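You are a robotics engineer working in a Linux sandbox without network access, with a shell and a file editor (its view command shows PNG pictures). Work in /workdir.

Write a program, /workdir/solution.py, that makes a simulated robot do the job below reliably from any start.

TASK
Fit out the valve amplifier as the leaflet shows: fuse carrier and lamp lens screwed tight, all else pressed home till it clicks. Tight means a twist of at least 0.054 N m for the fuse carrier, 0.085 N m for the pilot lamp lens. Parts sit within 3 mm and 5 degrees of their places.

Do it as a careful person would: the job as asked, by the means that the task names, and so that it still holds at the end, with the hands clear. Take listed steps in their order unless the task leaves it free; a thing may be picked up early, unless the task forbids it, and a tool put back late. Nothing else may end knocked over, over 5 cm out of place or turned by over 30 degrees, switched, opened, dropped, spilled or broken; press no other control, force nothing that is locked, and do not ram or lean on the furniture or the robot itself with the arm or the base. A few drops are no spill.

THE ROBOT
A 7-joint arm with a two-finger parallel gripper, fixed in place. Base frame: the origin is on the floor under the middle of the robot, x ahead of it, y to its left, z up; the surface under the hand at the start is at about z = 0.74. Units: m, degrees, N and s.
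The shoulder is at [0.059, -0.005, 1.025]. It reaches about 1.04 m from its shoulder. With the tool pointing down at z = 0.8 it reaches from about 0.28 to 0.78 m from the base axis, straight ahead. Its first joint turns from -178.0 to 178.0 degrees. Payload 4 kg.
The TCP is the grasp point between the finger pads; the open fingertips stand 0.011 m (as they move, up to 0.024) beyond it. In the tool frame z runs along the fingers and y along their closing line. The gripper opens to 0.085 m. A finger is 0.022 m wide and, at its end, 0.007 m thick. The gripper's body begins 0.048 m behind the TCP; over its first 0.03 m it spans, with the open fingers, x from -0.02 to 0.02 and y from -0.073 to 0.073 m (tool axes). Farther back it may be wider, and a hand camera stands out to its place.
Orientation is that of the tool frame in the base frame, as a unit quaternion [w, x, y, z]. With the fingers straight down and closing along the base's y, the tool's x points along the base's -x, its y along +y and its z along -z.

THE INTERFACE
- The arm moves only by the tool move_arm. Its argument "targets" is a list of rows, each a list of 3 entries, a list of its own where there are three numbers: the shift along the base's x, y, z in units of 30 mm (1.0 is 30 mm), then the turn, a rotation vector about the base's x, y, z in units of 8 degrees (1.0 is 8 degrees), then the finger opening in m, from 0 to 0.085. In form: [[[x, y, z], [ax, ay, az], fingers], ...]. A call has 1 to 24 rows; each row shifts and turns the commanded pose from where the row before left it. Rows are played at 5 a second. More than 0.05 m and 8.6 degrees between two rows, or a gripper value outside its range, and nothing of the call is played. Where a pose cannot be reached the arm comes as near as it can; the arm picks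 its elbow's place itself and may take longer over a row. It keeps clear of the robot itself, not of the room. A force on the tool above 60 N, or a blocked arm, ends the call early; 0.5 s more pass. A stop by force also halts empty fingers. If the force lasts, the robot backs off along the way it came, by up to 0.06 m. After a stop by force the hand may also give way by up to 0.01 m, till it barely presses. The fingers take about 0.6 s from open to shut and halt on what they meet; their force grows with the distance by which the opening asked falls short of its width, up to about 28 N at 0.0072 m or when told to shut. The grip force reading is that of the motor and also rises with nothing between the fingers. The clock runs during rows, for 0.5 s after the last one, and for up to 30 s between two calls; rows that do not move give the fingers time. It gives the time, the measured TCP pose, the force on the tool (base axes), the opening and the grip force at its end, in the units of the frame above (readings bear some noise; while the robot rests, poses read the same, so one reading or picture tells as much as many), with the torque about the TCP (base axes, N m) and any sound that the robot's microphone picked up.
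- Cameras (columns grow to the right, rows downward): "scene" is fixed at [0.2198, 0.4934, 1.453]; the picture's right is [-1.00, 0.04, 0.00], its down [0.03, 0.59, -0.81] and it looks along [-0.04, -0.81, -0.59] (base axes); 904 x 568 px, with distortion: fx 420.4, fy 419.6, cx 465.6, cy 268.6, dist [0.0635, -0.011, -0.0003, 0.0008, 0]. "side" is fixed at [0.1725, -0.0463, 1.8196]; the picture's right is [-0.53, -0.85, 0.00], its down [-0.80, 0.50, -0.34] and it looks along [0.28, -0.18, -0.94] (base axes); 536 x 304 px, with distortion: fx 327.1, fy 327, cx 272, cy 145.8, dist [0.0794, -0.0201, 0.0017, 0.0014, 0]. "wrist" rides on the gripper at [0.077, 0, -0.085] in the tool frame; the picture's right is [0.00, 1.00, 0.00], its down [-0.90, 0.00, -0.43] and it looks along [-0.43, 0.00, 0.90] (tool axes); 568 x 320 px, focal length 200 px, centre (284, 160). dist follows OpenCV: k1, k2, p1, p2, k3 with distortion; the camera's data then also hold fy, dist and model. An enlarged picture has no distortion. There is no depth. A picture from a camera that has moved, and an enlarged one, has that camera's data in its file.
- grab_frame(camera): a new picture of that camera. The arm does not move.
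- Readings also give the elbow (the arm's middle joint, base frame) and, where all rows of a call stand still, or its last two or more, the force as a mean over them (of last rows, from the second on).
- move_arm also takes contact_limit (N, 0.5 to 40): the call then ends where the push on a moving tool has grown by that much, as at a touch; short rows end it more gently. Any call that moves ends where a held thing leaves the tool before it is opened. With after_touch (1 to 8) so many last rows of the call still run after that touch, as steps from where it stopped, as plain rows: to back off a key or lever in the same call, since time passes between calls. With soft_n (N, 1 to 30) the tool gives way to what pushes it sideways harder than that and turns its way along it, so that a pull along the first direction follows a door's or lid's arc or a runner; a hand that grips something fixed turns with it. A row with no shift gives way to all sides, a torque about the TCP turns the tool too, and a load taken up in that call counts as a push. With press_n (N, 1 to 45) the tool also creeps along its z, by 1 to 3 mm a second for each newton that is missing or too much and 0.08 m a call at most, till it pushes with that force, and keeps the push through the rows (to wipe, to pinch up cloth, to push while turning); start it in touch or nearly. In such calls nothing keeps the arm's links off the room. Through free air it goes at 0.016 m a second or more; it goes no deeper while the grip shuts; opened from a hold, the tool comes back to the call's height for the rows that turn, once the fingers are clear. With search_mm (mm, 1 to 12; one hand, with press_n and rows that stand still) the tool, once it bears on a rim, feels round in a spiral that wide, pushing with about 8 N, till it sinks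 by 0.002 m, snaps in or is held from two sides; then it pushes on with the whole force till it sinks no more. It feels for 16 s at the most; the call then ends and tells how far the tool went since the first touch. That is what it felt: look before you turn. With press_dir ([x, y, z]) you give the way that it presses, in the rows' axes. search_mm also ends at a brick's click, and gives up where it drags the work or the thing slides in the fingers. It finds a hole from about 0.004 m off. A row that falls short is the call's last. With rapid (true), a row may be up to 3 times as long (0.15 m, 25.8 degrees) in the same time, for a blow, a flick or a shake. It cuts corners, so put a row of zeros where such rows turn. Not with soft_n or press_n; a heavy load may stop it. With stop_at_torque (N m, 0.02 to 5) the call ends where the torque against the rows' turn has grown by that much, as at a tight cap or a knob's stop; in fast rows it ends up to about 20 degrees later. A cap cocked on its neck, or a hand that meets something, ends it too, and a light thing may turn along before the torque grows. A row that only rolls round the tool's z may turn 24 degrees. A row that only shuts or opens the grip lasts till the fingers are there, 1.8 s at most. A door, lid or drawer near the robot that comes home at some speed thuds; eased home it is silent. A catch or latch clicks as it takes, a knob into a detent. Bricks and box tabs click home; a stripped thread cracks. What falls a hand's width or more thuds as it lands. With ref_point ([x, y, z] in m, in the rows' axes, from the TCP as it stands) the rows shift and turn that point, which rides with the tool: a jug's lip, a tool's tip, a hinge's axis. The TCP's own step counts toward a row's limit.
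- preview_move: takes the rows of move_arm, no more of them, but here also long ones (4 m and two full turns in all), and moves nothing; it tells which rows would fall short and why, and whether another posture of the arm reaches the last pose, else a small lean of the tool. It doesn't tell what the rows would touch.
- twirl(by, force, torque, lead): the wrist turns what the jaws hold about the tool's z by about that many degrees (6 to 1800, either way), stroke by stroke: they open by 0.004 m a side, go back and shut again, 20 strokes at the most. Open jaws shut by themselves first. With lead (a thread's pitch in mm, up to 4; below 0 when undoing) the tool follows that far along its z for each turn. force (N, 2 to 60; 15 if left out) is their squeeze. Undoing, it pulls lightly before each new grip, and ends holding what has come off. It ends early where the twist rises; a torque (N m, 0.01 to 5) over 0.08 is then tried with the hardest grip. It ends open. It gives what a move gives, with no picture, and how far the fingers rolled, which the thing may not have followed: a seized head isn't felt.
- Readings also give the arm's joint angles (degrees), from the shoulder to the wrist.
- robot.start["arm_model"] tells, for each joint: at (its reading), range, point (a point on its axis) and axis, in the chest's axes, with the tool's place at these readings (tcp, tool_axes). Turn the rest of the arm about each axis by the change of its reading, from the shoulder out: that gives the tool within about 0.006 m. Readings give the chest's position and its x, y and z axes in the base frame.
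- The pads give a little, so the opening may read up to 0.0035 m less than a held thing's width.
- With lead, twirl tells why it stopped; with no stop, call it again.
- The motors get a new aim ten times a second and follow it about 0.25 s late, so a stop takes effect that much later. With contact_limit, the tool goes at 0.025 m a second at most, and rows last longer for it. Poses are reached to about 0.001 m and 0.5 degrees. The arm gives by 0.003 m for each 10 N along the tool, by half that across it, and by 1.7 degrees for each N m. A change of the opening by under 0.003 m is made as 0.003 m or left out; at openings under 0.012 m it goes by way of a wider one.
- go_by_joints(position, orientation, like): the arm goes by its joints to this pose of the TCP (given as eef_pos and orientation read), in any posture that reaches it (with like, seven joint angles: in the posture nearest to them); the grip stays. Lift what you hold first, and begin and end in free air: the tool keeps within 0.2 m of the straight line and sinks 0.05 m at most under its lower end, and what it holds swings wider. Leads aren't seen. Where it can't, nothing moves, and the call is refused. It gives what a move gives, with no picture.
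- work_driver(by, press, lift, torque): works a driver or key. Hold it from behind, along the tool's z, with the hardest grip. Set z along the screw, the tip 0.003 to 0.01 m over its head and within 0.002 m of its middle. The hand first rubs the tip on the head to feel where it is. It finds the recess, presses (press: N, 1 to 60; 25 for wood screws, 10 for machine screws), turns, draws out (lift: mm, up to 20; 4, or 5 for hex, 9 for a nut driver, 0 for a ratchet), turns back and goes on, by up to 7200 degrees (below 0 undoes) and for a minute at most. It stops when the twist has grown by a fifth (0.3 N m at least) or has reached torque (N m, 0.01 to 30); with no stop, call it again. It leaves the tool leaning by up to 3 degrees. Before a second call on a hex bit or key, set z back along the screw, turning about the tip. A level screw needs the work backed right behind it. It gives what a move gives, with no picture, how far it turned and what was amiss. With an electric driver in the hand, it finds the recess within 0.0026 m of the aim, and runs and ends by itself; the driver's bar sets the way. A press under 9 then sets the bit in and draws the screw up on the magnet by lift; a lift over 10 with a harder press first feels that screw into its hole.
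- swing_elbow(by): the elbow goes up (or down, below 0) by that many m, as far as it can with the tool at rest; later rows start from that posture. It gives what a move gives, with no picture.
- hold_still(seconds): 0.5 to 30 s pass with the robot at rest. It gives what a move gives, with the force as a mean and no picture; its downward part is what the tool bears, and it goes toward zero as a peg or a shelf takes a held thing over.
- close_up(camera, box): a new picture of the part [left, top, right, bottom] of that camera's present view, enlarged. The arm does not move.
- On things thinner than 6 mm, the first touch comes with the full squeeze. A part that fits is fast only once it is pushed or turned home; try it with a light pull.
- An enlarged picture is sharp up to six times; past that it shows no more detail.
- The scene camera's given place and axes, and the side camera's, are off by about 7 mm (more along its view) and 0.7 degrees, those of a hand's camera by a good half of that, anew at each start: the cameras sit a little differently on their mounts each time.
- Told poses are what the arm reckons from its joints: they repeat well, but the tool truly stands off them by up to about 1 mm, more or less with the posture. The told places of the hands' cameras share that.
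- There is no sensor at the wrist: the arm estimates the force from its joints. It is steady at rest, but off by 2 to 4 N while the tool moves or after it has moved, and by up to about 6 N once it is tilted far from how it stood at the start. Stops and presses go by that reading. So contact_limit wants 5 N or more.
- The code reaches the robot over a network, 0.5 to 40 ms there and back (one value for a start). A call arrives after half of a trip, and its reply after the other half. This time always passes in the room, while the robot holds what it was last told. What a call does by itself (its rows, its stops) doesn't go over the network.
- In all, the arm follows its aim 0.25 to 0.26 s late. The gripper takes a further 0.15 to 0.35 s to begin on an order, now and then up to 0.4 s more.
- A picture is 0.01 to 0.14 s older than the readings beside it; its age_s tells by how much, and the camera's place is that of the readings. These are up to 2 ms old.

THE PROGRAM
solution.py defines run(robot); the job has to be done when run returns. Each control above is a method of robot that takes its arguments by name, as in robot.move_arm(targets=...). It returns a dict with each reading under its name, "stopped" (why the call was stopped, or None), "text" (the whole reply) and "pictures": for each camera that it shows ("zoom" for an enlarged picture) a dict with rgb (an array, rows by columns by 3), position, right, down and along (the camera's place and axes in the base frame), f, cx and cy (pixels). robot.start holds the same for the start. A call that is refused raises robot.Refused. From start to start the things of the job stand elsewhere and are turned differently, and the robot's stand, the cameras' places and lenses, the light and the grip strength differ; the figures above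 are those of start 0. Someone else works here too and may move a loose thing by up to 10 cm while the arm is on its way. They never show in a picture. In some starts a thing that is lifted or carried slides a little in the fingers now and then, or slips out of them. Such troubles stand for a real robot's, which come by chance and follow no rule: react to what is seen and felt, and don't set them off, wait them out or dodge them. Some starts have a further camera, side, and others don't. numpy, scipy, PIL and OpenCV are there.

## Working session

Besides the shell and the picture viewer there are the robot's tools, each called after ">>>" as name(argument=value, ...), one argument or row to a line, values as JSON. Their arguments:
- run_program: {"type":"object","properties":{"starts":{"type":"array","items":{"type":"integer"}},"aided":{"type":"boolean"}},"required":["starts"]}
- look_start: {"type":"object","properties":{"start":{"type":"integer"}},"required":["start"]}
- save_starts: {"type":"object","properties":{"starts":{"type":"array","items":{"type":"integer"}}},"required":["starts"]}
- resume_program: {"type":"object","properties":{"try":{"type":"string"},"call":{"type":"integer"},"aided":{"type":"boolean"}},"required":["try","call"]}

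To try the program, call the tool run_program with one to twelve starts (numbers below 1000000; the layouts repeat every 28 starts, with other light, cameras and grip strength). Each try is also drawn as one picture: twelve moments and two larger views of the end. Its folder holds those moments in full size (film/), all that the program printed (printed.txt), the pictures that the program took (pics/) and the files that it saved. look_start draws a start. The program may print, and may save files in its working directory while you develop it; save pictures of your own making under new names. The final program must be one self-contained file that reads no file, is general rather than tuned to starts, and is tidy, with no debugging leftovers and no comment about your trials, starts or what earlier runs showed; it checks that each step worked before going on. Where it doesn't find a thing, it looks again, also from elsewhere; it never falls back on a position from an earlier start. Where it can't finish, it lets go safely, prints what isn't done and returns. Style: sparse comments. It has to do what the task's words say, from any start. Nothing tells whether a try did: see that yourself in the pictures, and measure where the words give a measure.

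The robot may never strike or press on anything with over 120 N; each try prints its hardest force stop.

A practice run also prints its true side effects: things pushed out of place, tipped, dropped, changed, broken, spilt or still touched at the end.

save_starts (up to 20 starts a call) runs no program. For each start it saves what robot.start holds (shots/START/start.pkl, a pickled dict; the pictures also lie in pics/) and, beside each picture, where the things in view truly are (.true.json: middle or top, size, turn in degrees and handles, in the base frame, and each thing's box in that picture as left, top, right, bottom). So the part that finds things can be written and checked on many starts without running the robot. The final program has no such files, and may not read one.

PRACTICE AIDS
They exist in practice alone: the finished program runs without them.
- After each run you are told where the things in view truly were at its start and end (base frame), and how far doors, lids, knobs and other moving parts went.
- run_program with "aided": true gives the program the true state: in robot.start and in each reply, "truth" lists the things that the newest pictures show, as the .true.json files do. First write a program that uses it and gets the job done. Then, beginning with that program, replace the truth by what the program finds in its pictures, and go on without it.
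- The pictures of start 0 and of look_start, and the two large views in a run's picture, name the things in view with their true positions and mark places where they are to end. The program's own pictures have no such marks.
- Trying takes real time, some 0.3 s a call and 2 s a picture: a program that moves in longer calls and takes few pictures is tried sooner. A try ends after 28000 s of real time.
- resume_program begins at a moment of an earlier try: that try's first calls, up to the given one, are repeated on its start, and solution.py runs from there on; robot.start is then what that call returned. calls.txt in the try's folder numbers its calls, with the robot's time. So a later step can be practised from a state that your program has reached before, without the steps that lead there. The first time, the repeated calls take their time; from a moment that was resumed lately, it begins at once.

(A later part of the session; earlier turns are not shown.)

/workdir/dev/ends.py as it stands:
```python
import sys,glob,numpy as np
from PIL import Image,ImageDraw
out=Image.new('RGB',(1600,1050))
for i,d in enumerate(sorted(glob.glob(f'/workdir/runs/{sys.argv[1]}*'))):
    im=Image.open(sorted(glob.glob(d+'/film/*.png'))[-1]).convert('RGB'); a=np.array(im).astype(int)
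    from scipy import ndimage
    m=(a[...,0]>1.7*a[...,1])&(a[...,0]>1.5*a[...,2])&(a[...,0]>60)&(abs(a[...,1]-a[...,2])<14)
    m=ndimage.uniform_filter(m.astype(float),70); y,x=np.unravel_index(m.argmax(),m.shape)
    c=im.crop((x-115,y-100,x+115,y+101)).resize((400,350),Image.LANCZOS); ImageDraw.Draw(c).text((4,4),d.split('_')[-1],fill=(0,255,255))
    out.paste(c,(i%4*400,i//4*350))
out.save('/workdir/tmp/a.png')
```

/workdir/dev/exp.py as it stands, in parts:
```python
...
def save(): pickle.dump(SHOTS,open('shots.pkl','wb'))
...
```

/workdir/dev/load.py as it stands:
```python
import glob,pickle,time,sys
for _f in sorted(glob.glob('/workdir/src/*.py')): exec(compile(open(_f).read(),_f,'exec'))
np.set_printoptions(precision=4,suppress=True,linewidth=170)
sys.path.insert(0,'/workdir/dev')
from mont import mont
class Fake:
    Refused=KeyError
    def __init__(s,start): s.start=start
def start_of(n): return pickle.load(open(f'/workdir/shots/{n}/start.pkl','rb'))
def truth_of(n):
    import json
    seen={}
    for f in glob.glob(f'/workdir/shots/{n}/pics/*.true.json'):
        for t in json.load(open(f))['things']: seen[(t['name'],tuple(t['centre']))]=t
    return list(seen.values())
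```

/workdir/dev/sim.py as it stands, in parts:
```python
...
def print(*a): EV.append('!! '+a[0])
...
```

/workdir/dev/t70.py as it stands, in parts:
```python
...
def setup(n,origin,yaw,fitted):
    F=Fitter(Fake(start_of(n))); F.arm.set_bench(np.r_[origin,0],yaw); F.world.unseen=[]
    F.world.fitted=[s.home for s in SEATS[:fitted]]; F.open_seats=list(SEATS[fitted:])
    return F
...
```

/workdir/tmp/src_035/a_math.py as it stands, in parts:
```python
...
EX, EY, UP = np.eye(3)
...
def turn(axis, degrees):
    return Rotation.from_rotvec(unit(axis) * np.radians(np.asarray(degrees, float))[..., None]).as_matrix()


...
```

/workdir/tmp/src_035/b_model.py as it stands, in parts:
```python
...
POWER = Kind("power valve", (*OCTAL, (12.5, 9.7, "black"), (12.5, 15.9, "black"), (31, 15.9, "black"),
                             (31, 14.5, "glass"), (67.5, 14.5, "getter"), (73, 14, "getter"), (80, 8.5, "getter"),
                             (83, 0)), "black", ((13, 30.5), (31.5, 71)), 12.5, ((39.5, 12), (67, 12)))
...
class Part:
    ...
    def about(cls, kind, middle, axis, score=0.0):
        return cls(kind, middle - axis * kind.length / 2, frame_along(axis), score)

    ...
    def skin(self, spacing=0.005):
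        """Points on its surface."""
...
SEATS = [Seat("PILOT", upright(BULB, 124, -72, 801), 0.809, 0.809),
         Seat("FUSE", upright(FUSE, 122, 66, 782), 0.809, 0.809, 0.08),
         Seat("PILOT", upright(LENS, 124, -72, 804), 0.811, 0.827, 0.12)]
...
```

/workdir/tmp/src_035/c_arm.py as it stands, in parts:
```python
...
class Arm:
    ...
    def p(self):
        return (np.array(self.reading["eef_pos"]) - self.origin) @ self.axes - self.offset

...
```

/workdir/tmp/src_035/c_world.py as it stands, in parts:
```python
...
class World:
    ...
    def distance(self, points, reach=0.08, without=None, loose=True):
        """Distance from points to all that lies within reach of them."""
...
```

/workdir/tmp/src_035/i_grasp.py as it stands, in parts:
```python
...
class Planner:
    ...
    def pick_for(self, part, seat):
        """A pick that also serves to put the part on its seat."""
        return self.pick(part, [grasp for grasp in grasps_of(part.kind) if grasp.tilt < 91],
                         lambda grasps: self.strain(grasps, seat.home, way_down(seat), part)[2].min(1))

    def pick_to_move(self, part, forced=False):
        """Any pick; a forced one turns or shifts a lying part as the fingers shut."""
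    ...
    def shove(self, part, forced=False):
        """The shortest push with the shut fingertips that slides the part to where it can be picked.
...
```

```bash
cd /workdir && cat >> dev/t70.py <<'E'
if 'b' in ARG:
  F=setup(0,(0.5115,-0.4193),-135,16); W=F.world; P=F.planner
  for left,back in ((-0.265,0.009),(-0.235,0),(-0.228,0),(-0.228,0.009),(-0.215,0.009),(0,0)):
    W.boxes['leaflet']=np.array([left+0.28,0.348+back,0.810]),np.array([0.28,0.175,0.1]),turn(EX,53.5)
    v=Part.about(POWER,np.array([-0.2183,0.1726,0.756]),EX); W.loose=[v]
    print(left,back,'rub',W.distance(v.skin(),without=v).min().round(4))
    for name,fn in (('for',lambda:P.pick_for(v,SEATS[16])),('pick',lambda:P.pick_to_move(v)),('shove',lambda:P.shove(v)),('forced',lambda:P.pick_to_move(v,True)),('fshove',lambda:P.shove(v,True))):
        r=fn(); print('   ',name,r and (r.p.round(3),r.r[:,2].round(2),getattr(r,'way',''),getattr(r,'length','')))
E
python3 dev/t70.py b
```

```text
-0.265 0.009 rub 0.0002
    for None
    pick None
    shove None
    forced None
    fshove (array([-0.278,  0.167,  0.769]), array([ 0.  ,  0.42, -0.91]), array([1., 0., 0.]), np.float64(0.05))
-0.235 0 rub -0.0062
    for None
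    pick None
    shove None
    forced None
    fshove (array([-0.273,  0.165,  0.771]), array([-0.26,  0.41, -0.88]), array([1., 0., 0.]), np.float64(0.03))
-0.228 0 rub -0.0056
    for None
    pick None
    shove None
    forced None
    fshove (array([-0.278,  0.166,  0.771]), array([ 0.  ,  0.42, -0.91]), array([1., 0., 0.]), np.float64(0.03))
-0.228 0.009 rub 0.0002
    for None
    pick None
    shove None
    forced None
    fshove (array([-0.278,  0.167,  0.769]), array([ 0.  ,  0.42, -0.91]), array([1., 0., 0.]), np.float64(0.05))
-0.215 0.009 rub 0.0002
    for None
    pick None
    shove None
    forced None
    fshove (array([-0.278,  0.166,  0.771]), array([ 0.  ,  0.42, -0.91]), array([1., 0., 0.]), np.float64(0.05))
0 0 rub 0.0002
    for None
    pick None
    shove None
    forced (array([-0.232,  0.185,  0.773]), array([-0.37,  0.33, -0.87]), '', '')
    fshove (array([-0.278,  0.166,  0.771]), array([ 0.  ,  0.42, -0.91]), array([1., 0., 0.]), np.float64(0.05))
```

```bash
cd /workdir && sed -n 736,752p runs/037_start3040/calls.txt | cut -c1-150; python3 - <<'E'
from PIL import Image
import glob
F=sorted(glob.glob('/workdir/runs/037_start3040/pics/*.png'),key=lambda f:int(f.split('/')[-1].split('_')[0]))
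print([f.split('/')[-1] for f in F if 735<int(f.split('/')[-1].split('_')[0])<760])
E
grep -h "slipped" runs/03[57]_*/printed.txt runs/02[89]_*/printed.txt runs/030_*/printed.txt | sed 's/.*: //' | sort | uniq -c; sed -n 418,470p solution.py
```

```text
736 1450.0 s move_arm
737 1450.0 s close_up
738 1453.5 s move_arm
739 1453.5 s close_up
740 1454.4 s swing_elbow
741 1457.6 s move_arm
742 1457.6 s close_up
743 1464.4 s move_arm
744 1464.4 s close_up
745 1465.2 s swing_elbow
746 1469.0 s move_arm
747 1469.0 s close_up
748 1472.0 s move_arm
749 1472.0 s close_up
750 1476.4 s move_arm
751 1476.4 s close_up
752 1487.2 s move_arm
['738_zoom.png', '744_zoom.png', '747_zoom.png', '750_zoom.png', '754_zoom.png', '757_zoom.png', '759_zoom.png']
      2 the black knob slipped out
      3 the cream knob slipped out
      1 the fuse carrier slipped out
      5 the handle slipped out
      3 the power valve slipped out
      1 the valve shield slipped out
        return None

    def follow(self, legs, rest=1, **options):
        """Plays legs of poses and a step length one after the other, easing in and out of each."""
        steps, (p, r) = [], self.aim
        for poses, step in legs:
            ps, rs = (np.array(x) for x in zip((p, r), *poses))
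            spins = rotvec(rs[1:] @ np.swapaxes(rs[:-1], 1, 2))
            cost = np.maximum(np.linalg.norm(np.diff(ps, axis=0), axis=1) / step, np.linalg.norm(spins, axis=1) / 8.2)
            marks = np.r_[0, np.cumsum(cost + 1e-9)]
            paces = np.r_[0.5, np.ones(int(marks[-1])), 0.5] if marks[-1] > 0.5 else np.ones(1)
            for s in np.cumsum(paces) / paces.sum() * marks[-1]:
                i = min(np.searchsorted(marks, s) - 1, len(cost) - 1)
                t = (s - marks[i]) / (marks[i + 1] - marks[i])
                p_next = ps[i] + t * (ps[i + 1] - ps[i])
                r_next = Rotation.from_rotvec(t * spins[i], degrees=True).as_matrix() @ rs[i]
                steps.append((p_next - p, rotvec(r_next @ r.T)))
                p, r = p_next, r_next
        return self.play(steps + [STILL] * rest, **options)

    def line(self, p, r=None, step=0.01, **options):
        return self.follow([([(p, self.aim[1] if r is None else r)], step)], **options)

    def fingers(self, opening):
        self.opening = min(opening, FULL_OPEN)
        self.play([STILL])

    def by_joints(self, p, r):
        quaternion = np.roll(Rotation.from_matrix(self.axes @ r).as_quat(), 1)
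        return self.call("go_by_joints", position=(self.origin + self.axes @ p).tolist(),
                         orientation=quaternion.tolist(), like=self.kin.inverse(p, r)[0].tolist())


# ---------------------------------------------------------------- what is in the way


def tip_reach(opening):
    """How far the fingertips stand beyond the TCP."""
    return np.sqrt(0.0575 ** 2 - (0.037 - (0.0854 - opening) / 2) ** 2) - 0.033


@functools.lru_cache(maxsize=None)
def hand_balls(opening):
    """The hand as balls (x, y, z, radius) in the tool frame."""
    h, t = opening / 2 / MM, tip_reach(opening) / MM
    knuckle = np.interp(h, [0, 10, 42.7], [58, 61, 64.4]), np.interp(h, [0, 10, 42.7], [-67.5, -71, -90])
    finger = [(x, h + 3.5, t - z, 3.5) for x in (-7.5, 0, 7.5) for z in (3.5, 9, 15, 21, 27, 34)]
    finger += [(x, h + y, t - 0.5, 0.5) for x in (-10.5, 0, 10.5) for y in (0.5, 6.5)]
    finger += [(x, h + 9, t - z, 5) for x in (-3, 3) for z in (11, 19, 27, 35)]
    finger += [(x, h + y, t - 49.5, 8) for x in (-7.5, 7.5) for y in (9, 17, 25)]
    finger += [(x, y, z, 8) for x in (-7, 7) for y, z in np.linspace((h + 26, t - 50), knuckle, 4)[1:]]
    finger += [(x, y, z, 7) for x in (-12.5, 12.5) for y, z in np.linspace((h + 8, t - 47), (13, -78), 4)[:3]]
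    finger += [(x, 10, -59, 10) for x in (-9, 9)] + [(0, 24, -84, 20), (0, 46, -88, 15)]
```

>>> run_program(
  starts=[4023,4024,4025,4028,4030,4005,4008,4010,4012,4017,4019,4022],
  aided=false,
)

```text
start 4023: the program ran to its end; ended at 1710 s after 766 calls; force stops 0; side effects: none; picture: runs/038_start4023/film.png
truly, at the start (base frame, m): valve shield middle [0.564, -0.094, 0.754], turned 112.0 degrees; small valve middle [0.741, -0.098, 0.79], turned -135.0 degrees; valve shield middle [0.643, 0.032, 0.754], turned -90.0 degrees; small valve middle [0.694, -0.144, 0.79], turned -135.0 degrees; fluted knob middle [0.22, -0.441, 0.749], turned -143.0 degrees; valve shield middle [0.601, -0.031, 0.754], turned 116.0 degrees; black-based power valve middle [0.791, -0.147, 0.797], turned -135.0 degrees; black-based power valve middle [0.704, -0.299, 0.769], turned 125.0 degrees; small valve middle [0.648, -0.191, 0.79], turned -135.0 degrees; brown-based rectifier valve middle [0.744, -0.194, 0.804], turned -135.0 degrees; fuse carrier middle [0.271, -0.723, 0.778], turned -135.0 degrees; fluted knob middle [0.104, -0.496, 0.749], turned 129.0 degrees; pilot lamp lens middle [0.103, -0.571, 0.755], turned 169.0 degrees; fluted knob middle [0.161, -0.499, 0.749], turned -57.0 degrees; fluted knob middle [0.287, -0.396, 0.749], turned -79.0 degrees; fluted knob middle [0.298, -0.523, 0.763], turned -69.0 degrees
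truly, at the end (base frame, m): valve shield middle [0.513, -0.401, 0.834], turned 151.0 degrees; small valve middle [0.513, -0.401, 0.833], turned -166.0 degrees; valve shield middle [0.549, -0.364, 0.834], turned 46.0 degrees; small valve middle [0.586, -0.328, 0.833], turned -150.0 degrees; fluted knob middle [0.44, -0.389, 0.816], turned -113.0 degrees; valve shield middle [0.586, -0.328, 0.834], turned -131.0 degrees; black-based power valve middle [0.473, -0.446, 0.838], turned -163.0 degrees; black-based power valve middle [0.426, -0.493, 0.838], turned -2.0 degrees; small valve middle [0.55, -0.364, 0.833], turned -151.0 degrees; brown-based rectifier valve middle [0.511, -0.513, 0.845], turned -164.0 degrees; fuse carrier middle [0.472, -0.552, 0.804], turned -101.0 degrees; fluted knob middle [0.474, -0.355, 0.816], turned 174.0 degrees; pilot lamp lens middle [0.373, -0.456, 0.819], turned -154.0 degrees; fluted knob middle [0.508, -0.321, 0.816], turned -12.0 degrees; fluted knob middle [0.542, -0.287, 0.816], turned -49.0 degrees; fluted knob middle [0.406, -0.423, 0.816], turned -39.0 degrees
power valve, right 6V6: the power valve slipped out

start 4024: the program ran to its end; ended at 1728 s after 762 calls; force stops 0; side effects: none; picture: runs/038_start4024/film.png
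truly, at the start (base frame, m): valve shield middle [0.549, -0.132, 0.762], turned 161.0 degrees; small valve middle [0.741, -0.098, 0.79], turned -135.0 degrees; valve shield middle [0.716, 0.011, 0.754], turned -48.0 degrees; small valve middle [0.694, -0.144, 0.79], turned -135.0 degrees; fluted knob middle [0.283, -0.489, 0.763], turned -127.0 degrees; valve shield middle [0.619, -0.059, 0.754], turned -115.0 degrees; black-based power valve middle [0.791, -0.147, 0.797], turned -135.0 degrees; black-based power valve middle [0.767, -0.338, 0.769], turned 112.0 degrees; small valve middle [0.648, -0.191, 0.79], turned -135.0 degrees; brown-based rectifier valve middle [0.662, -0.276, 0.772], turned -105.0 degrees; fuse carrier middle [0.424, -0.646, 0.763], turned -28.0 degrees; pilot bulb middle [0.228, -0.681, 0.788], turned -135.0 degrees; fluted knob middle [0.153, -0.499, 0.749], turned 11.0 degrees; pilot lamp lens middle [0.086, -0.639, 0.755], turned 37.0 degrees; fluted knob middle [0.223, -0.449, 0.751], turned 15.0 degrees; fluted knob middle [0.194, -0.438, 0.749], turned 57.0 degrees
truly, at the end (base frame, m): valve shield middle [0.586, -0.327, 0.834], turned -146.0 degrees; small valve middle [0.513, -0.401, 0.833], turned -165.0 degrees; valve shield middle [0.513, -0.401, 0.834], turned -130.0 degrees; small valve middle [0.586, -0.327, 0.833], turned -150.0 degrees; fluted knob middle [0.474, -0.355, 0.816], turned -82.0 degrees; valve shield middle [0.549, -0.364, 0.834], turned 102.0 degrees; black-based power valve middle [0.473, -0.446, 0.838], turned -165.0 degrees; black-based power valve middle [0.426, -0.493, 0.838], turned -158.0 degrees; small valve middle [0.549, -0.364, 0.833], turned -151.0 degrees; brown-based rectifier valve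 middle [0.511, -0.512, 0.845], turned -176.0 degrees; fuse carrier middle [0.472, -0.552, 0.804], turned 5.0 degrees; fluted knob middle [0.508, -0.321, 0.816], turned 56.0 degrees; pilot lamp lens middle [0.373, -0.456, 0.819], turned 82.0 degrees; fluted knob middle [0.44, -0.389, 0.816], turned -45.0 degrees; fluted knob middle [0.406, -0.423, 0.816], turned 87.0 degrees; fluted knob middle [0.542, -0.287, 0.816], turned -103.0 degrees

start 4025: the program ran to its end; ended at 1598 s after 720 calls; force stops 0; side effects: none; picture: runs/038_start4025/film.png
truly, at the start (base frame, m): valve shield middle [0.621, -0.024, 0.754], turned -39.0 degrees; small valve middle [0.741, -0.098, 0.79], turned -135.0 degrees; valve shield middle [0.535, -0.108, 0.754], turned -126.0 degrees; small valve middle [0.694, -0.144, 0.79], turned -135.0 degrees; fluted knob middle [0.098, -0.539, 0.749], turned 33.0 degrees; valve shield middle [0.671, 0.013, 0.754], turned 24.0 degrees; black-based power valve middle [0.791, -0.147, 0.797], turned -135.0 degrees; black-based power valve middle [0.665, -0.283, 0.791], turned -112.0 degrees; small valve middle [0.648, -0.191, 0.79], turned -135.0 degrees; brown-based rectifier valve middle [0.744, -0.194, 0.804], turned -135.0 degrees; fuse carrier middle [0.27, -0.813, 0.749], turned 4.0 degrees; pilot bulb middle [0.228, -0.681, 0.788], turned -135.0 degrees; fluted knob middle [0.047, -0.568, 0.749], turned -18.0 degrees; pilot lamp lens middle [0.139, -0.51, 0.755], turned -22.0 degrees; fluted knob middle [0.227, -0.46, 0.75], turned -169.0 degrees; fluted knob middle [0.2, -0.483, 0.749], turned -146.0 degrees
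truly, at the end (base frame, m): valve shield middle [0.513, -0.401, 0.834], turned 167.0 degrees; small valve middle [0.513, -0.401, 0.833], turned -167.0 degrees; valve shield middle [0.586, -0.327, 0.834], turned 141.0 degrees; small valve middle [0.586, -0.327, 0.833], turned -150.0 degrees; fluted knob middle [0.474, -0.355, 0.816], turned 78.0 degrees; valve shield middle [0.55, -0.364, 0.834], turned 123.0 degrees; black-based power valve middle [0.426, -0.493, 0.838], turned -177.0 degrees; black-based power valve middle [0.473, -0.446, 0.838], turned -162.0 degrees; small valve middle [0.55, -0.364, 0.833], turned -151.0 degrees; brown-based rectifier valve middle [0.511, -0.513, 0.844], turned -165.0 degrees; fuse carrier middle [0.472, -0.552, 0.804], turned 123.0 degrees; fluted knob middle [0.508, -0.321, 0.816], turned 42.0 degrees; pilot lamp lens middle [0.373, -0.456, 0.819], turned -2.0 degrees; fluted knob middle [0.44, -0.389, 0.816], turned -153.0 degrees; fluted knob middle [0.406, -0.423, 0.816], turned -130.0 degrees; fluted knob middle [0.542, -0.287, 0.816], turned 113.0 degrees

start 4028: the program ran to its end; ended at 1664 s after 744 calls; force stops 0; side effects: none; picture: runs/038_start4028/film.png
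truly, at the start (base frame, m): valve shield middle [0.756, 0.098, 0.754], turned -138.0 degrees; small valve middle [0.812, -0.027, 0.79], turned -135.0 degrees; valve shield middle [0.623, -0.047, 0.754], turned 30.0 degrees; small valve middle [0.765, -0.074, 0.79], turned -135.0 degrees; fluted knob middle [0.18, -0.585, 0.749], turned 135.0 degrees; valve shield middle [0.659, 0.059, 0.754], turned 5.0 degrees; black-based power valve middle [0.841, -0.269, 0.769], turned 40.0 degrees; black-based power valve middle [0.711, -0.182, 0.769], turned -150.0 degrees; small valve middle [0.718, -0.12, 0.79], turned -135.0 degrees; brown-based rectifier valve middle [0.815, -0.123, 0.804], turned -135.0 degrees; fuse carrier middle [0.478, -0.587, 0.763], turned -38.0 degrees; pilot bulb middle [0.299, -0.61, 0.788], turned -135.0 degrees; fluted knob middle [0.197, -0.438, 0.749], turned -148.0 degrees; pilot lamp lens middle [0.223, -0.403, 0.755], turned -151.0 degrees; fluted knob middle [0.354, -0.324, 0.749], turned 84.0 degrees; fluted knob middle [0.284, -0.336, 0.749], turned 121.0 degrees
truly, at the end (base frame, m): valve shield middle [0.657, -0.257, 0.834], turned 85.0 degrees; small valve middle [0.583, -0.33, 0.833], turned -165.0 degrees; valve shield middle [0.584, -0.33, 0.834], turned 172.0 degrees; small valve middle [0.62, -0.293, 0.833], turned -165.0 degrees; fluted knob middle [0.511, -0.318, 0.816], turned -135.0 degrees; valve shield middle [0.62, -0.293, 0.834], turned 124.0 degrees; black-based power valve middle [0.496, -0.423, 0.838], turned 50.0 degrees; black-based power valve middle [0.544, -0.375, 0.838], turned 141.0 degrees; small valve middle [0.657, -0.256, 0.833], turned -150.0 degrees; brown-based rectifier valve middle [0.582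, -0.442, 0.845], turned -165.0 degrees; fuse carrier middle [0.542, -0.481, 0.804], turned 83.0 degrees; fluted knob middle [0.579, -0.25, 0.816], turned -99.0 degrees; pilot lamp lens middle [0.443, -0.385, 0.819], turned -114.0 degrees; fluted knob middle [0.545, -0.284, 0.816], turned 99.0 degrees; fluted knob middle [0.613, -0.216, 0.816], turned 167.0 degrees; fluted knob middle [0.477, -0.352, 0.816], turned -150.0 degrees

start 4030: the program ran to its end; ended at 1598 s after 724 calls; force stops 0; side effects: none; picture: runs/038_start4030/film.png
truly, at the start (base frame, m): valve shield middle [0.77, 0.061, 0.754], turned -157.0 degrees; small valve middle [0.847, -0.062, 0.79], turned -135.0 degrees; valve shield middle [0.697, -0.033, 0.754], turned 22.0 degrees; small valve middle [0.8, -0.109, 0.79], turned -135.0 degrees; fluted knob middle [0.349, -0.442, 0.763], turned -147.0 degrees; valve shield middle [0.637, -0.047, 0.754], turned -55.0 degrees; black-based power valve middle [0.897, -0.112, 0.797], turned -135.0 degrees; black-based power valve middle [0.665, -0.148, 0.77], turned -50.0 degrees; small valve middle [0.754, -0.156, 0.79], turned -135.0 degrees; brown-based rectifier valve middle [0.854, -0.307, 0.773], turned 143.0 degrees; fuse carrier middle [0.434, -0.488, 0.763], turned -124.0 degrees; pilot bulb middle [0.334, -0.646, 0.788], turned -135.0 degrees; fluted knob middle [0.31, -0.409, 0.749], turned 56.0 degrees; pilot lamp lens middle [0.243, -0.486, 0.755], turned 149.0 degrees; fluted knob middle [0.364, -0.381, 0.749], turned -36.0 degrees; fluted knob middle [0.172, -0.576, 0.75], turned -92.0 degrees
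truly, at the end (base frame, m): valve shield middle [0.619, -0.366, 0.834], turned 134.0 degrees; small valve middle [0.656, -0.329, 0.833], turned -165.0 degrees; valve shield middle [0.692, -0.292, 0.834], turned 139.0 degrees; small valve middle [0.619, -0.365, 0.833], turned -151.0 degrees; fluted knob middle [0.58, -0.32, 0.816], turned -116.0 degrees; valve shield middle [0.656, -0.329, 0.834], turned 150.0 degrees; black-based power valve middle [0.579, -0.41, 0.838], turned -150.0 degrees; black-based power valve middle [0.532, -0.457, 0.838], turned -160.0 degrees; small valve middle [0.692, -0.292, 0.833], turned -150.0 degrees; brown-based rectifier valve middle [0.617, -0.476, 0.845], turned -68.0 degrees; fuse carrier middle [0.578, -0.517, 0.804], turned 7.0 degrees; fluted knob middle [0.614, -0.286, 0.816], turned 86.0 degrees; pilot lamp lens middle [0.479, -0.421, 0.819], turned -173.0 degrees; fluted knob middle [0.546, -0.353, 0.816], turned -21.0 degrees; fluted knob middle [0.512, -0.387, 0.816], turned -50.0 degrees; fluted knob middle [0.648, -0.252, 0.816], turned -6.0 degrees
lamp lens, PILOT: a lamp lens seems to have been moved

start 4005: the program ran to its end; ended at 1673 s after 757 calls; force stops 0; side effects: none; picture: runs/038_start4005/film.png
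truly, at the start (base frame, m): valve shield middle [0.728, 0.081, 0.754], turned -147.0 degrees; small valve middle [0.812, -0.027, 0.79], turned -135.0 degrees; valve shield middle [0.764, 0.021, 0.784], turned -135.0 degrees; small valve middle [0.765, -0.074, 0.79], turned -135.0 degrees; fluted knob middle [0.16, -0.467, 0.749], turned -43.0 degrees; valve shield middle [0.55, 0.016, 0.754], turned 139.0 degrees; black-based power valve middle [0.954, -0.08, 0.755], turned 29.0 degrees; black-based power valve middle [0.676, -0.141, 0.77], turned 132.0 degrees; small valve middle [0.718, -0.12, 0.79], turned -135.0 degrees; brown-based rectifier valve middle [0.571, -0.069, 0.758], turned 153.0 degrees; fuse carrier middle [0.342, -0.653, 0.778], turned -135.0 degrees; pilot bulb middle [0.299, -0.61, 0.788], turned -135.0 degrees; fluted knob middle [0.239, -0.419, 0.749], turned -71.0 degrees; pilot lamp lens middle [0.344, -0.426, 0.769], turned 41.0 degrees; fluted knob middle [0.264, -0.394, 0.75], turned 14.0 degrees; fluted knob middle [0.33, -0.337, 0.749], turned -35.0 degrees
truly, at the end (base frame, m): valve shield middle [0.62, -0.293, 0.834], turned -154.0 degrees; small valve middle [0.583, -0.33, 0.833], turned -165.0 degrees; valve shield middle [0.657, -0.257, 0.834], turned -166.0 degrees; small valve middle [0.657, -0.257, 0.833], turned -164.0 degrees; fluted knob middle [0.578, -0.25, 0.816], turned 2.0 degrees; valve shield middle [0.583, -0.33, 0.834], turned -57.0 degrees; black-based power valve middle [0.497, -0.422, 0.838], turned 50.0 degrees; black-based power valve middle [0.544, -0.375, 0.838], turned -158.0 degrees; small valve middle [0.62, -0.294, 0.833], turned -150.0 degrees; brown-based rectifier valve middle [0.582,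 -0.442, 0.845], turned 110.0 degrees; fuse carrier middle [0.542, -0.482, 0.804], turned -114.0 degrees; fluted knob middle [0.545, -0.284, 0.816], turned 3.0 degrees; pilot lamp lens middle [0.443, -0.385, 0.819], turned 48.0 degrees; fluted knob middle [0.511, -0.318, 0.816], turned 163.0 degrees; fluted knob middle [0.612, -0.216, 0.816], turned -4.0 degrees; fluted knob middle [0.477, -0.352, 0.816], turned -74.0 degrees
valve shield, ECC83 1: a valve shield is not where it was

start 4008: the program ran to its end; ended at 1653 s after 717 calls; force stops 0; side effects: none; picture: runs/038_start4008/film.png
truly, at the start (base frame, m): valve shield middle [0.621, 0.023, 0.754], turned 120.0 degrees; small valve middle [0.812, -0.027, 0.79], turned -135.0 degrees; valve shield middle [0.67, 0.061, 0.754], turned 114.0 degrees; small valve middle [0.765, -0.074, 0.79], turned -135.0 degrees; fluted knob middle [0.206, -0.467, 0.749], turned -15.0 degrees; valve shield middle [0.642, -0.009, 0.754], turned 107.0 degrees; black-based power valve middle [1.002, -0.078, 0.755], turned 158.0 degrees; black-based power valve middle [0.677, -0.154, 0.77], turned 140.0 degrees; small valve middle [0.718, -0.12, 0.79], turned -135.0 degrees; brown-based rectifier valve middle [0.815, -0.123, 0.804], turned -135.0 degrees; fuse carrier middle [0.336, -0.743, 0.749], turned -110.0 degrees; fluted knob middle [0.276, -0.393, 0.749], turned -42.0 degrees; pilot lamp lens middle [0.197, -0.6, 0.755], turned -1.0 degrees; fluted knob middle [0.15, -0.549, 0.749], turned 152.0 degrees; fluted knob middle [0.346, -0.416, 0.763], turned 70.0 degrees; fluted knob middle [0.341, -0.332, 0.749], turned 3.0 degrees
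truly, at the end (base frame, m): valve shield middle [0.62, -0.293, 0.834], turned 112.0 degrees; small valve middle [0.583, -0.33, 0.833], turned 178.0 degrees; valve shield middle [0.657, -0.257, 0.834], turned -106.0 degrees; small valve middle [0.657, -0.257, 0.833], turned -165.0 degrees; fluted knob middle [0.579, -0.25, 0.816], turned 35.0 degrees; valve shield middle [0.583, -0.33, 0.834], turned -27.0 degrees; black-based power valve middle [0.544, -0.375, 0.838], turned -66.0 degrees; black-based power valve middle [0.497, -0.422, 0.838], turned 171.0 degrees; small valve middle [0.62, -0.293, 0.833], turned -152.0 degrees; brown-based rectifier valve middle [0.582, -0.442, 0.845], turned -165.0 degrees; fuse carrier middle [0.542, -0.481, 0.804], turned 2.0 degrees; fluted knob middle [0.545, -0.284, 0.816], turned -13.0 degrees; pilot lamp lens middle [0.443, -0.385, 0.819], turned 81.0 degrees; fluted knob middle [0.511, -0.318, 0.816], turned -118.0 degrees; fluted knob middle [0.477, -0.352, 0.816], turned 55.0 degrees; fluted knob middle [0.613, -0.216, 0.816], turned 33.0 degrees
cream knob, dial 5: a cream knob seems to have been moved

start 4010: the program ran to its end; ended at 1571 s after 693 calls; force stops 0; side effects: none; picture: runs/038_start4010/film.png
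truly, at the start (base frame, m): valve shield middle [0.652, -0.071, 0.754], turned 77.0 degrees; small valve middle [0.812, -0.098, 0.79], turned -135.0 degrees; valve shield middle [0.682, -0.026, 0.754], turned 105.0 degrees; small valve middle [0.765, -0.144, 0.79], turned -135.0 degrees; fluted knob middle [0.36, -0.537, 0.763], turned 118.0 degrees; valve shield middle [0.718, -0.097, 0.784], turned -135.0 degrees; black-based power valve middle [0.607, -0.196, 0.769], turned -29.0 degrees; black-based power valve middle [0.775, -0.301, 0.769], turned -78.0 degrees; small valve middle [0.718, -0.191, 0.79], turned -135.0 degrees; brown-based rectifier valve middle [0.815, -0.194, 0.804], turned -135.0 degrees; fuse carrier middle [0.492, -0.664, 0.763], turned -91.0 degrees; pilot bulb middle [0.299, -0.681, 0.788], turned -135.0 degrees; fluted knob middle [0.193, -0.476, 0.749], turned -120.0 degrees; pilot lamp lens middle [0.25, -0.501, 0.755], turned 31.0 degrees; fluted knob middle [0.298, -0.395, 0.749], turned -149.0 degrees; fluted knob middle [0.229, -0.451, 0.749], turned 167.0 degrees
truly, at the end (base frame, m): valve shield middle [0.583, -0.401, 0.834], turned 42.0 degrees; small valve middle [0.583, -0.401, 0.833], turned -180.0 degrees; valve shield middle [0.62, -0.364, 0.834], turned 83.0 degrees; small valve middle [0.62, -0.364, 0.833], turned -151.0 degrees; fluted knob middle [0.544, -0.355, 0.816], turned 148.0 degrees; valve shield middle [0.657, -0.327, 0.834], turned -151.0 degrees; black-based power valve middle [0.544, -0.446, 0.838], turned 139.0 degrees; black-based power valve middle [0.497, -0.492, 0.838], turned 174.0 degrees; small valve middle [0.657, -0.327, 0.833], turned -151.0 degrees; brown-based rectifier valve middle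 [0.582, -0.513, 0.845], turned -164.0 degrees; fuse carrier middle [0.542, -0.552, 0.804], turned -28.0 degrees; fluted knob middle [0.511, -0.389, 0.816], turned -89.0 degrees; pilot lamp lens middle [0.443, -0.456, 0.819], turned 51.0 degrees; fluted knob middle [0.578, -0.321, 0.816], turned -119.0 degrees; fluted knob middle [0.612, -0.287, 0.816], turned -146.0 degrees; fluted knob middle [0.477, -0.423, 0.816], turned -26.0 degrees

start 4012: the program ran to its end; ended at 1752 s after 797 calls; force stops 0; side effects: none; picture: runs/038_start4012/film.png
truly, at the start (base frame, m): valve shield middle [0.713, 0.059, 0.754], turned -53.0 degrees; small valve middle [0.812, -0.027, 0.79], turned -135.0 degrees; valve shield middle [0.645, -0.011, 0.754], turned 12.0 degrees; small valve middle [0.765, -0.074, 0.79], turned -135.0 degrees; fluted knob middle [0.277, -0.382, 0.749], turned -64.0 degrees; valve shield middle [0.612, -0.023, 0.754], turned 179.0 degrees; black-based power valve middle [0.861, -0.076, 0.797], turned -135.0 degrees; black-based power valve middle [0.768, -0.17, 0.797], turned -135.0 degrees; small valve middle [0.718, -0.12, 0.79], turned -135.0 degrees; brown-based rectifier valve middle [0.815, -0.123, 0.804], turned -135.0 degrees; fuse carrier middle [0.32, -0.73, 0.749], turned -56.0 degrees; pilot bulb middle [0.299, -0.61, 0.788], turned -135.0 degrees; fluted knob middle [0.234, -0.457, 0.755], turned 142.0 degrees; pilot lamp lens middle [0.193, -0.603, 0.755], turned -74.0 degrees; fluted knob middle [0.343, -0.438, 0.763], turned 147.0 degrees; fluted knob middle [0.122, -0.487, 0.749], turned 23.0 degrees
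truly, at the end (base frame, m): valve shield middle [0.657, -0.257, 0.834], turned 73.0 degrees; small valve middle [0.583, -0.33, 0.833], turned 179.0 degrees; valve shield middle [0.62, -0.294, 0.834], turned -71.0 degrees; small valve middle [0.657, -0.257, 0.833], turned -165.0 degrees; fluted knob middle [0.544, -0.284, 0.816], turned -39.0 degrees; valve shield middle [0.583, -0.33, 0.834], turned 79.0 degrees; black-based power valve middle [0.497, -0.422, 0.838], turned -180.0 degrees; black-based power valve middle [0.544, -0.376, 0.838], turned -165.0 degrees; small valve middle [0.62, -0.294, 0.833], turned -153.0 degrees; brown-based rectifier valve middle [0.582, -0.442, 0.845], turned -165.0 degrees; fuse carrier middle [0.542, -0.482, 0.804], turned -58.0 degrees; fluted knob middle [0.511, -0.318, 0.816], turned 65.0 degrees; pilot lamp lens middle [0.443, -0.385, 0.819], turned -8.0 degrees; fluted knob middle [0.578, -0.25, 0.816], turned 178.0 degrees; fluted knob middle [0.612, -0.216, 0.816], turned 100.0 degrees; fluted knob middle [0.477, -0.352, 0.816], turned 127.0 degrees
cream knob, dial 1: the cream knob slipped out

start 4017: the program ran to its end; ended at 1712 s after 746 calls; force stops 0; side effects: none; picture: runs/038_start4017/film.png
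truly, at the start (base frame, m): valve shield middle [0.123, 0.619, 0.754], turned 150.0 degrees; small valve middle [0.168, 0.741, 0.79], turned -45.0 degrees; valve shield middle [0.07, 0.606, 0.754], turned -139.0 degrees; small valve middle [0.215, 0.694, 0.79], turned -45.0 degrees; fluted knob middle [0.517, 0.163, 0.749], turned -74.0 degrees; valve shield middle [0.052, 0.693, 0.754], turned -110.0 degrees; black-based power valve middle [0.369, 0.711, 0.769], turned 169.0 degrees; black-based power valve middle [0.409, 0.755, 0.769], turned -169.0 degrees; small valve middle [0.262, 0.648, 0.79], turned -45.0 degrees; brown-based rectifier valve middle [0.216, 0.518, 0.762], turned 166.0 degrees; fuse carrier middle [0.816, 0.202, 0.749], turned -4.0 degrees; pilot bulb middle [0.752, 0.229, 0.788], turned -45.0 degrees; fluted knob middle [0.488, 0.202, 0.749], turned -114.0 degrees; pilot lamp lens middle [0.53, 0.22, 0.755], turned -35.0 degrees; fluted knob middle [0.593, 0.119, 0.749], turned -78.0 degrees; fluted knob middle [0.63, 0.059, 0.749], turned -104.0 degrees
truly, at the end (base frame, m): valve shield middle [0.471, 0.513, 0.834], turned -55.0 degrees; small valve middle [0.471, 0.513, 0.833], turned -76.0 degrees; valve shield middle [0.435, 0.55, 0.834], turned -58.0 degrees; small valve middle [0.435, 0.55, 0.833], turned -60.0 degrees; fluted knob middle [0.392, 0.508, 0.816], turned -29.0 degrees; valve shield middle [0.398, 0.586, 0.834], turned -63.0 degrees; black-based power valve middle [0.516, 0.473, 0.838], turned -96.0 degrees; black-based power valve middle [0.563, 0.426, 0.838], turned -81.0 degrees; small valve middle [0.398, 0.586, 0.833], turned -61.0 degrees; brown-based rectifier valve middle [0.583, 0.511, 0.845], turned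 -167.0 degrees; fuse carrier middle [0.623, 0.472, 0.804], turned 177.0 degrees; fluted knob middle [0.459, 0.44, 0.816], turned -99.0 degrees; pilot lamp lens middle [0.527, 0.373, 0.819], turned -14.0 degrees; fluted knob middle [0.426, 0.474, 0.816], turned -49.0 degrees; fluted knob middle [0.493, 0.406, 0.816], turned -59.0 degrees; fluted knob middle [0.358, 0.542, 0.816], turned -18.0 degrees

start 4019: the program ran to its end; ended at 1727 s after 772 calls; force stops 0; side effects: none; picture: runs/038_start4019/film.png
truly, at the start (base frame, m): valve shield middle [0.592, -0.016, 0.754], turned 154.0 degrees; small valve middle [0.812, -0.027, 0.79], turned -135.0 degrees; valve shield middle [0.74, 0.077, 0.754], turned 139.0 degrees; small valve middle [0.765, -0.074, 0.79], turned -135.0 degrees; fluted knob middle [0.144, -0.458, 0.749], turned 99.0 degrees; valve shield middle [0.699, 0.144, 0.754], turned -91.0 degrees; black-based power valve middle [0.944, -0.045, 0.755], turned 12.0 degrees; black-based power valve middle [0.733, -0.21, 0.791], turned 127.0 degrees; small valve middle [0.718, -0.12, 0.79], turned -135.0 degrees; brown-based rectifier valve middle [0.815, -0.123, 0.804], turned -135.0 degrees; fuse carrier middle [0.503, -0.597, 0.763], turned 110.0 degrees; pilot bulb middle [0.299, -0.61, 0.788], turned -135.0 degrees; fluted knob middle [0.276, -0.359, 0.749], turned -114.0 degrees; pilot lamp lens middle [0.241, -0.404, 0.755], turned 122.0 degrees; fluted knob middle [0.157, -0.515, 0.749], turned 143.0 degrees; fluted knob middle [0.255, -0.566, 0.763], turned -135.0 degrees
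truly, at the end (base frame, m): valve shield middle [0.584, -0.33, 0.834], turned -178.0 degrees; small valve middle [0.583, -0.33, 0.833], turned -166.0 degrees; valve shield middle [0.62, -0.294, 0.834], turned -140.0 degrees; small valve middle [0.657, -0.257, 0.833], turned -179.0 degrees; fluted knob middle [0.579, -0.251, 0.816], turned 144.0 degrees; valve shield middle [0.657, -0.257, 0.834], turned -52.0 degrees; black-based power valve middle [0.497, -0.422, 0.838], turned -165.0 degrees; black-based power valve middle [0.543, -0.375, 0.838], turned 109.0 degrees; small valve middle [0.62, -0.294, 0.833], turned -150.0 degrees; brown-based rectifier valve middle [0.582, -0.442, 0.845], turned -164.0 degrees; fuse carrier middle [0.543, -0.482, 0.804], turned 66.0 degrees; fluted knob middle [0.545, -0.284, 0.816], turned -84.0 degrees; pilot lamp lens middle [0.444, -0.386, 0.819], turned 159.0 degrees; fluted knob middle [0.511, -0.318, 0.816], turned -174.0 degrees; fluted knob middle [0.612, -0.217, 0.816], turned -75.0 degrees; fluted knob middle [0.477, -0.352, 0.816], turned -164.0 degrees
lamp lens, PILOT: a lamp lens seems to have been moved

start 4022: the program ran to its end; ended at 2069 s after 926 calls; force stops 0; side effects: none; picture: runs/038_start4022/film.png
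truly, at the start (base frame, m): valve shield middle [0.671, -0.144, 0.784], turned -135.0 degrees; small valve middle [0.812, -0.098, 0.79], turned -135.0 degrees; valve shield middle [0.641, -0.074, 0.754], turned 68.0 degrees; small valve middle [0.765, -0.144, 0.79], turned -135.0 degrees; fluted knob middle [0.301, -0.379, 0.749], turned -168.0 degrees; valve shield middle [0.697, -0.035, 0.754], turned 151.0 degrees; black-based power valve middle [0.861, -0.147, 0.797], turned -135.0 degrees; black-based power valve middle [0.794, -0.31, 0.77], turned -84.0 degrees; small valve middle [0.718, -0.191, 0.79], turned -135.0 degrees; brown-based rectifier valve middle [0.815, -0.194, 0.804], turned -135.0 degrees; fuse carrier middle [0.236, -0.686, 0.756], turned -20.0 degrees; pilot bulb middle [0.299, -0.681, 0.788], turned -135.0 degrees; fluted knob middle [0.238, -0.516, 0.749], turned 179.0 degrees; pilot lamp lens middle [0.118, -0.576, 0.755], turned -71.0 degrees; fluted knob middle [0.18, -0.54, 0.749], turned 55.0 degrees; fluted knob middle [0.197, -0.664, 0.749], turned 115.0 degrees
truly, at the end (base frame, m): valve shield middle [0.657, -0.328, 0.834], turned -151.0 degrees; small valve middle [0.583, -0.401, 0.833], turned 180.0 degrees; valve shield middle [0.583, -0.401, 0.834], turned 132.0 degrees; small valve middle [0.62, -0.364, 0.833], turned -150.0 degrees; fluted knob middle [0.545, -0.355, 0.816], turned -138.0 degrees; valve shield middle [0.62, -0.364, 0.834], turned -148.0 degrees; black-based power valve middle [0.544, -0.446, 0.838], turned -180.0 degrees; black-based power valve middle [0.497, -0.493, 0.838], turned -54.0 degrees; small valve middle [0.657, -0.328, 0.833], turned -150.0 degrees; brown-based rectifier valve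 middle [0.582, -0.513, 0.845], turned -165.0 degrees; fuse carrier middle [0.542, -0.552, 0.804], turned 9.0 degrees; fluted knob middle [0.511, -0.389, 0.816], turned -179.0 degrees; pilot lamp lens middle [0.443, -0.456, 0.819], turned -22.0 degrees; fluted knob middle [0.578, -0.321, 0.816], turned 100.0 degrees; fluted knob middle [0.477, -0.423, 0.816], turned -171.0 degrees; fluted knob middle [0.612, -0.287, 0.816], turned 143.0 degrees
black knob, dial 4: the black knob slipped out
power valve, right 6V6: the power valve slipped out
handle, right grommets: the handle slipped out
```

```bash
cd /workdir && python3 dev/ends.py 038; cmp solution.py tmp/solution_037.py && echo same; cmp solution.py runs/038_start4022/solution.py && echo same_as_run; grep -n "open(\|truth\|pickle\|import " solution.py | head -20; grep -c "#" solution.py; grep -l "not done" runs/03[78]_*/printed.txt; grep -h "slipped" runs/03[78]_*/printed.txt | wc -l; grep -l "slipped" runs/03[78]_*/printed.txt | wc -l
```

```text
same
same_as_run
6:import contextlib
7:import copy
8:import functools
9:import itertools
10:from dataclasses import dataclass, replace
12:import cv2
13:import numpy as np
14:from scipy import ndimage
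15:from scipy.optimize import least_squares, milp
16:from scipy.spatial.transform import Rotation
41
runs/037_start3040/printed.txt
11
8
```

View /workdir/tmp/a.png

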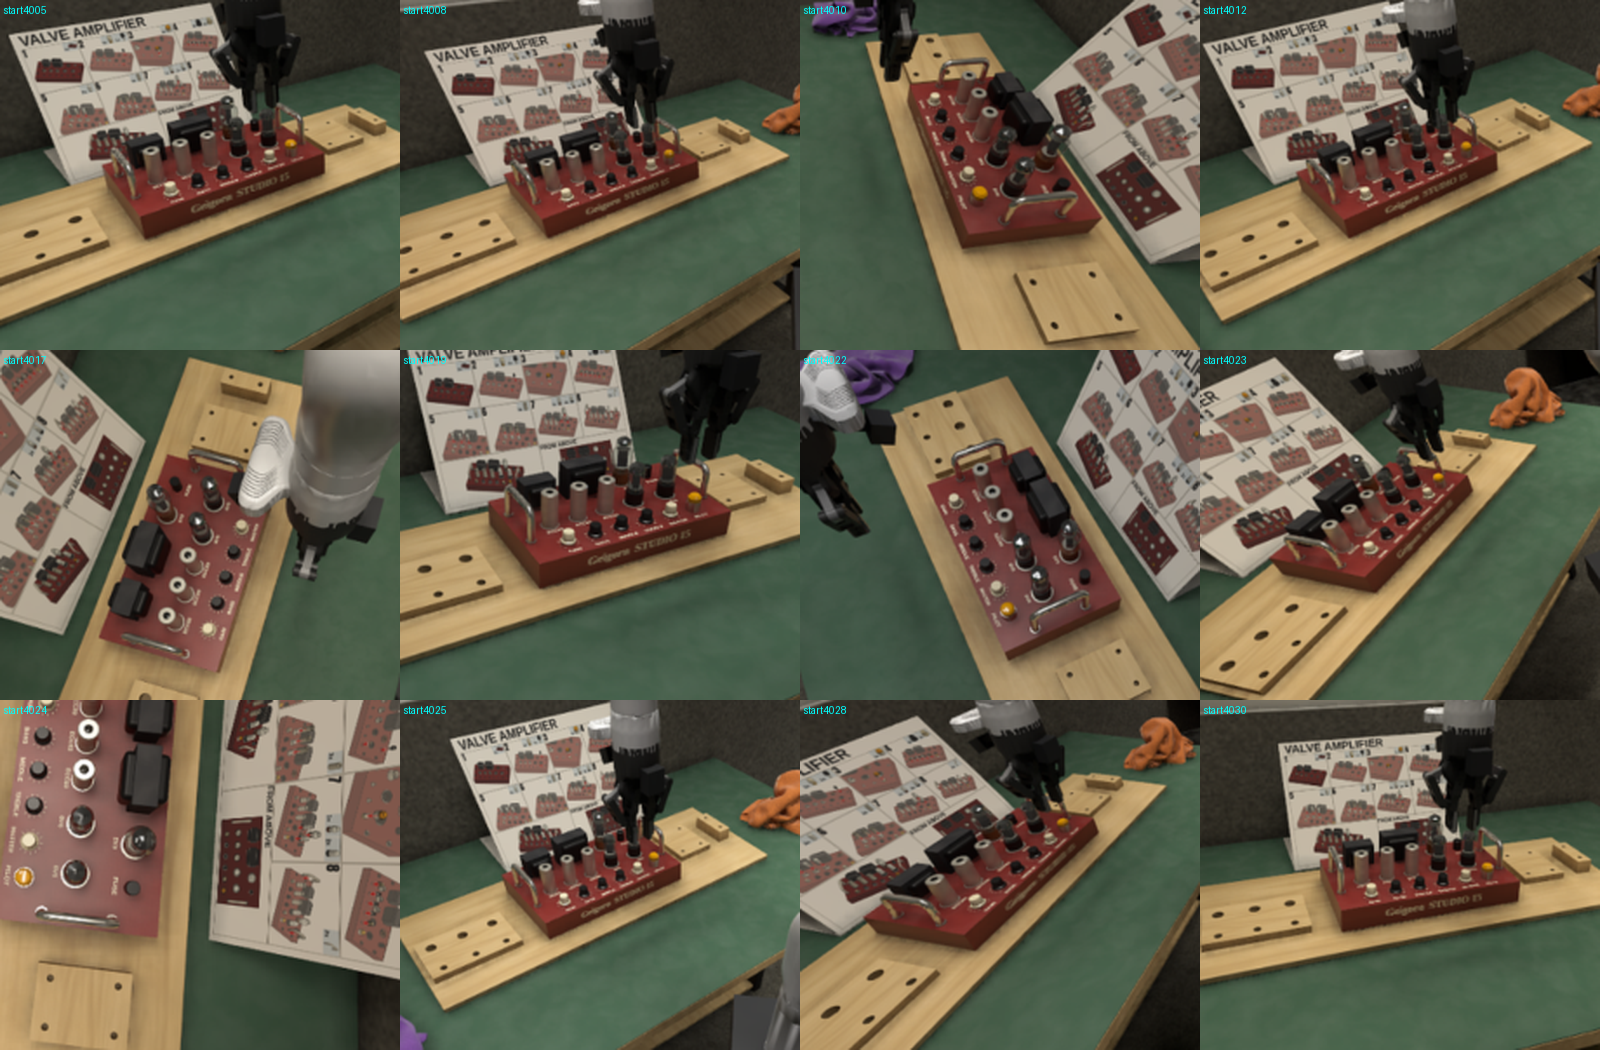

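```bash
cd /workdir && python3 - <<'E'
from PIL import Image
import glob
W=Image.new('RGB',(1920,1200))
for i,r in enumerate(('037_start3031','037_start3038','038_start4024')):
    im=Image.open(sorted(glob.glob(f'runs/{r}/film/*.png'))[-1]).convert('RGB'); print(im.size)
    w,h=im.size; im=im.crop((w*.15,h*.2,w*.85,h*.85)); W.paste(im.resize((960,int(960*im.height/im.width)),Image.LANCZOS),(i%2*960,i//2*600))
W.save('tmp/a.png')
E
```

```text
(640, 400)
(640, 400)
(640, 400)
```

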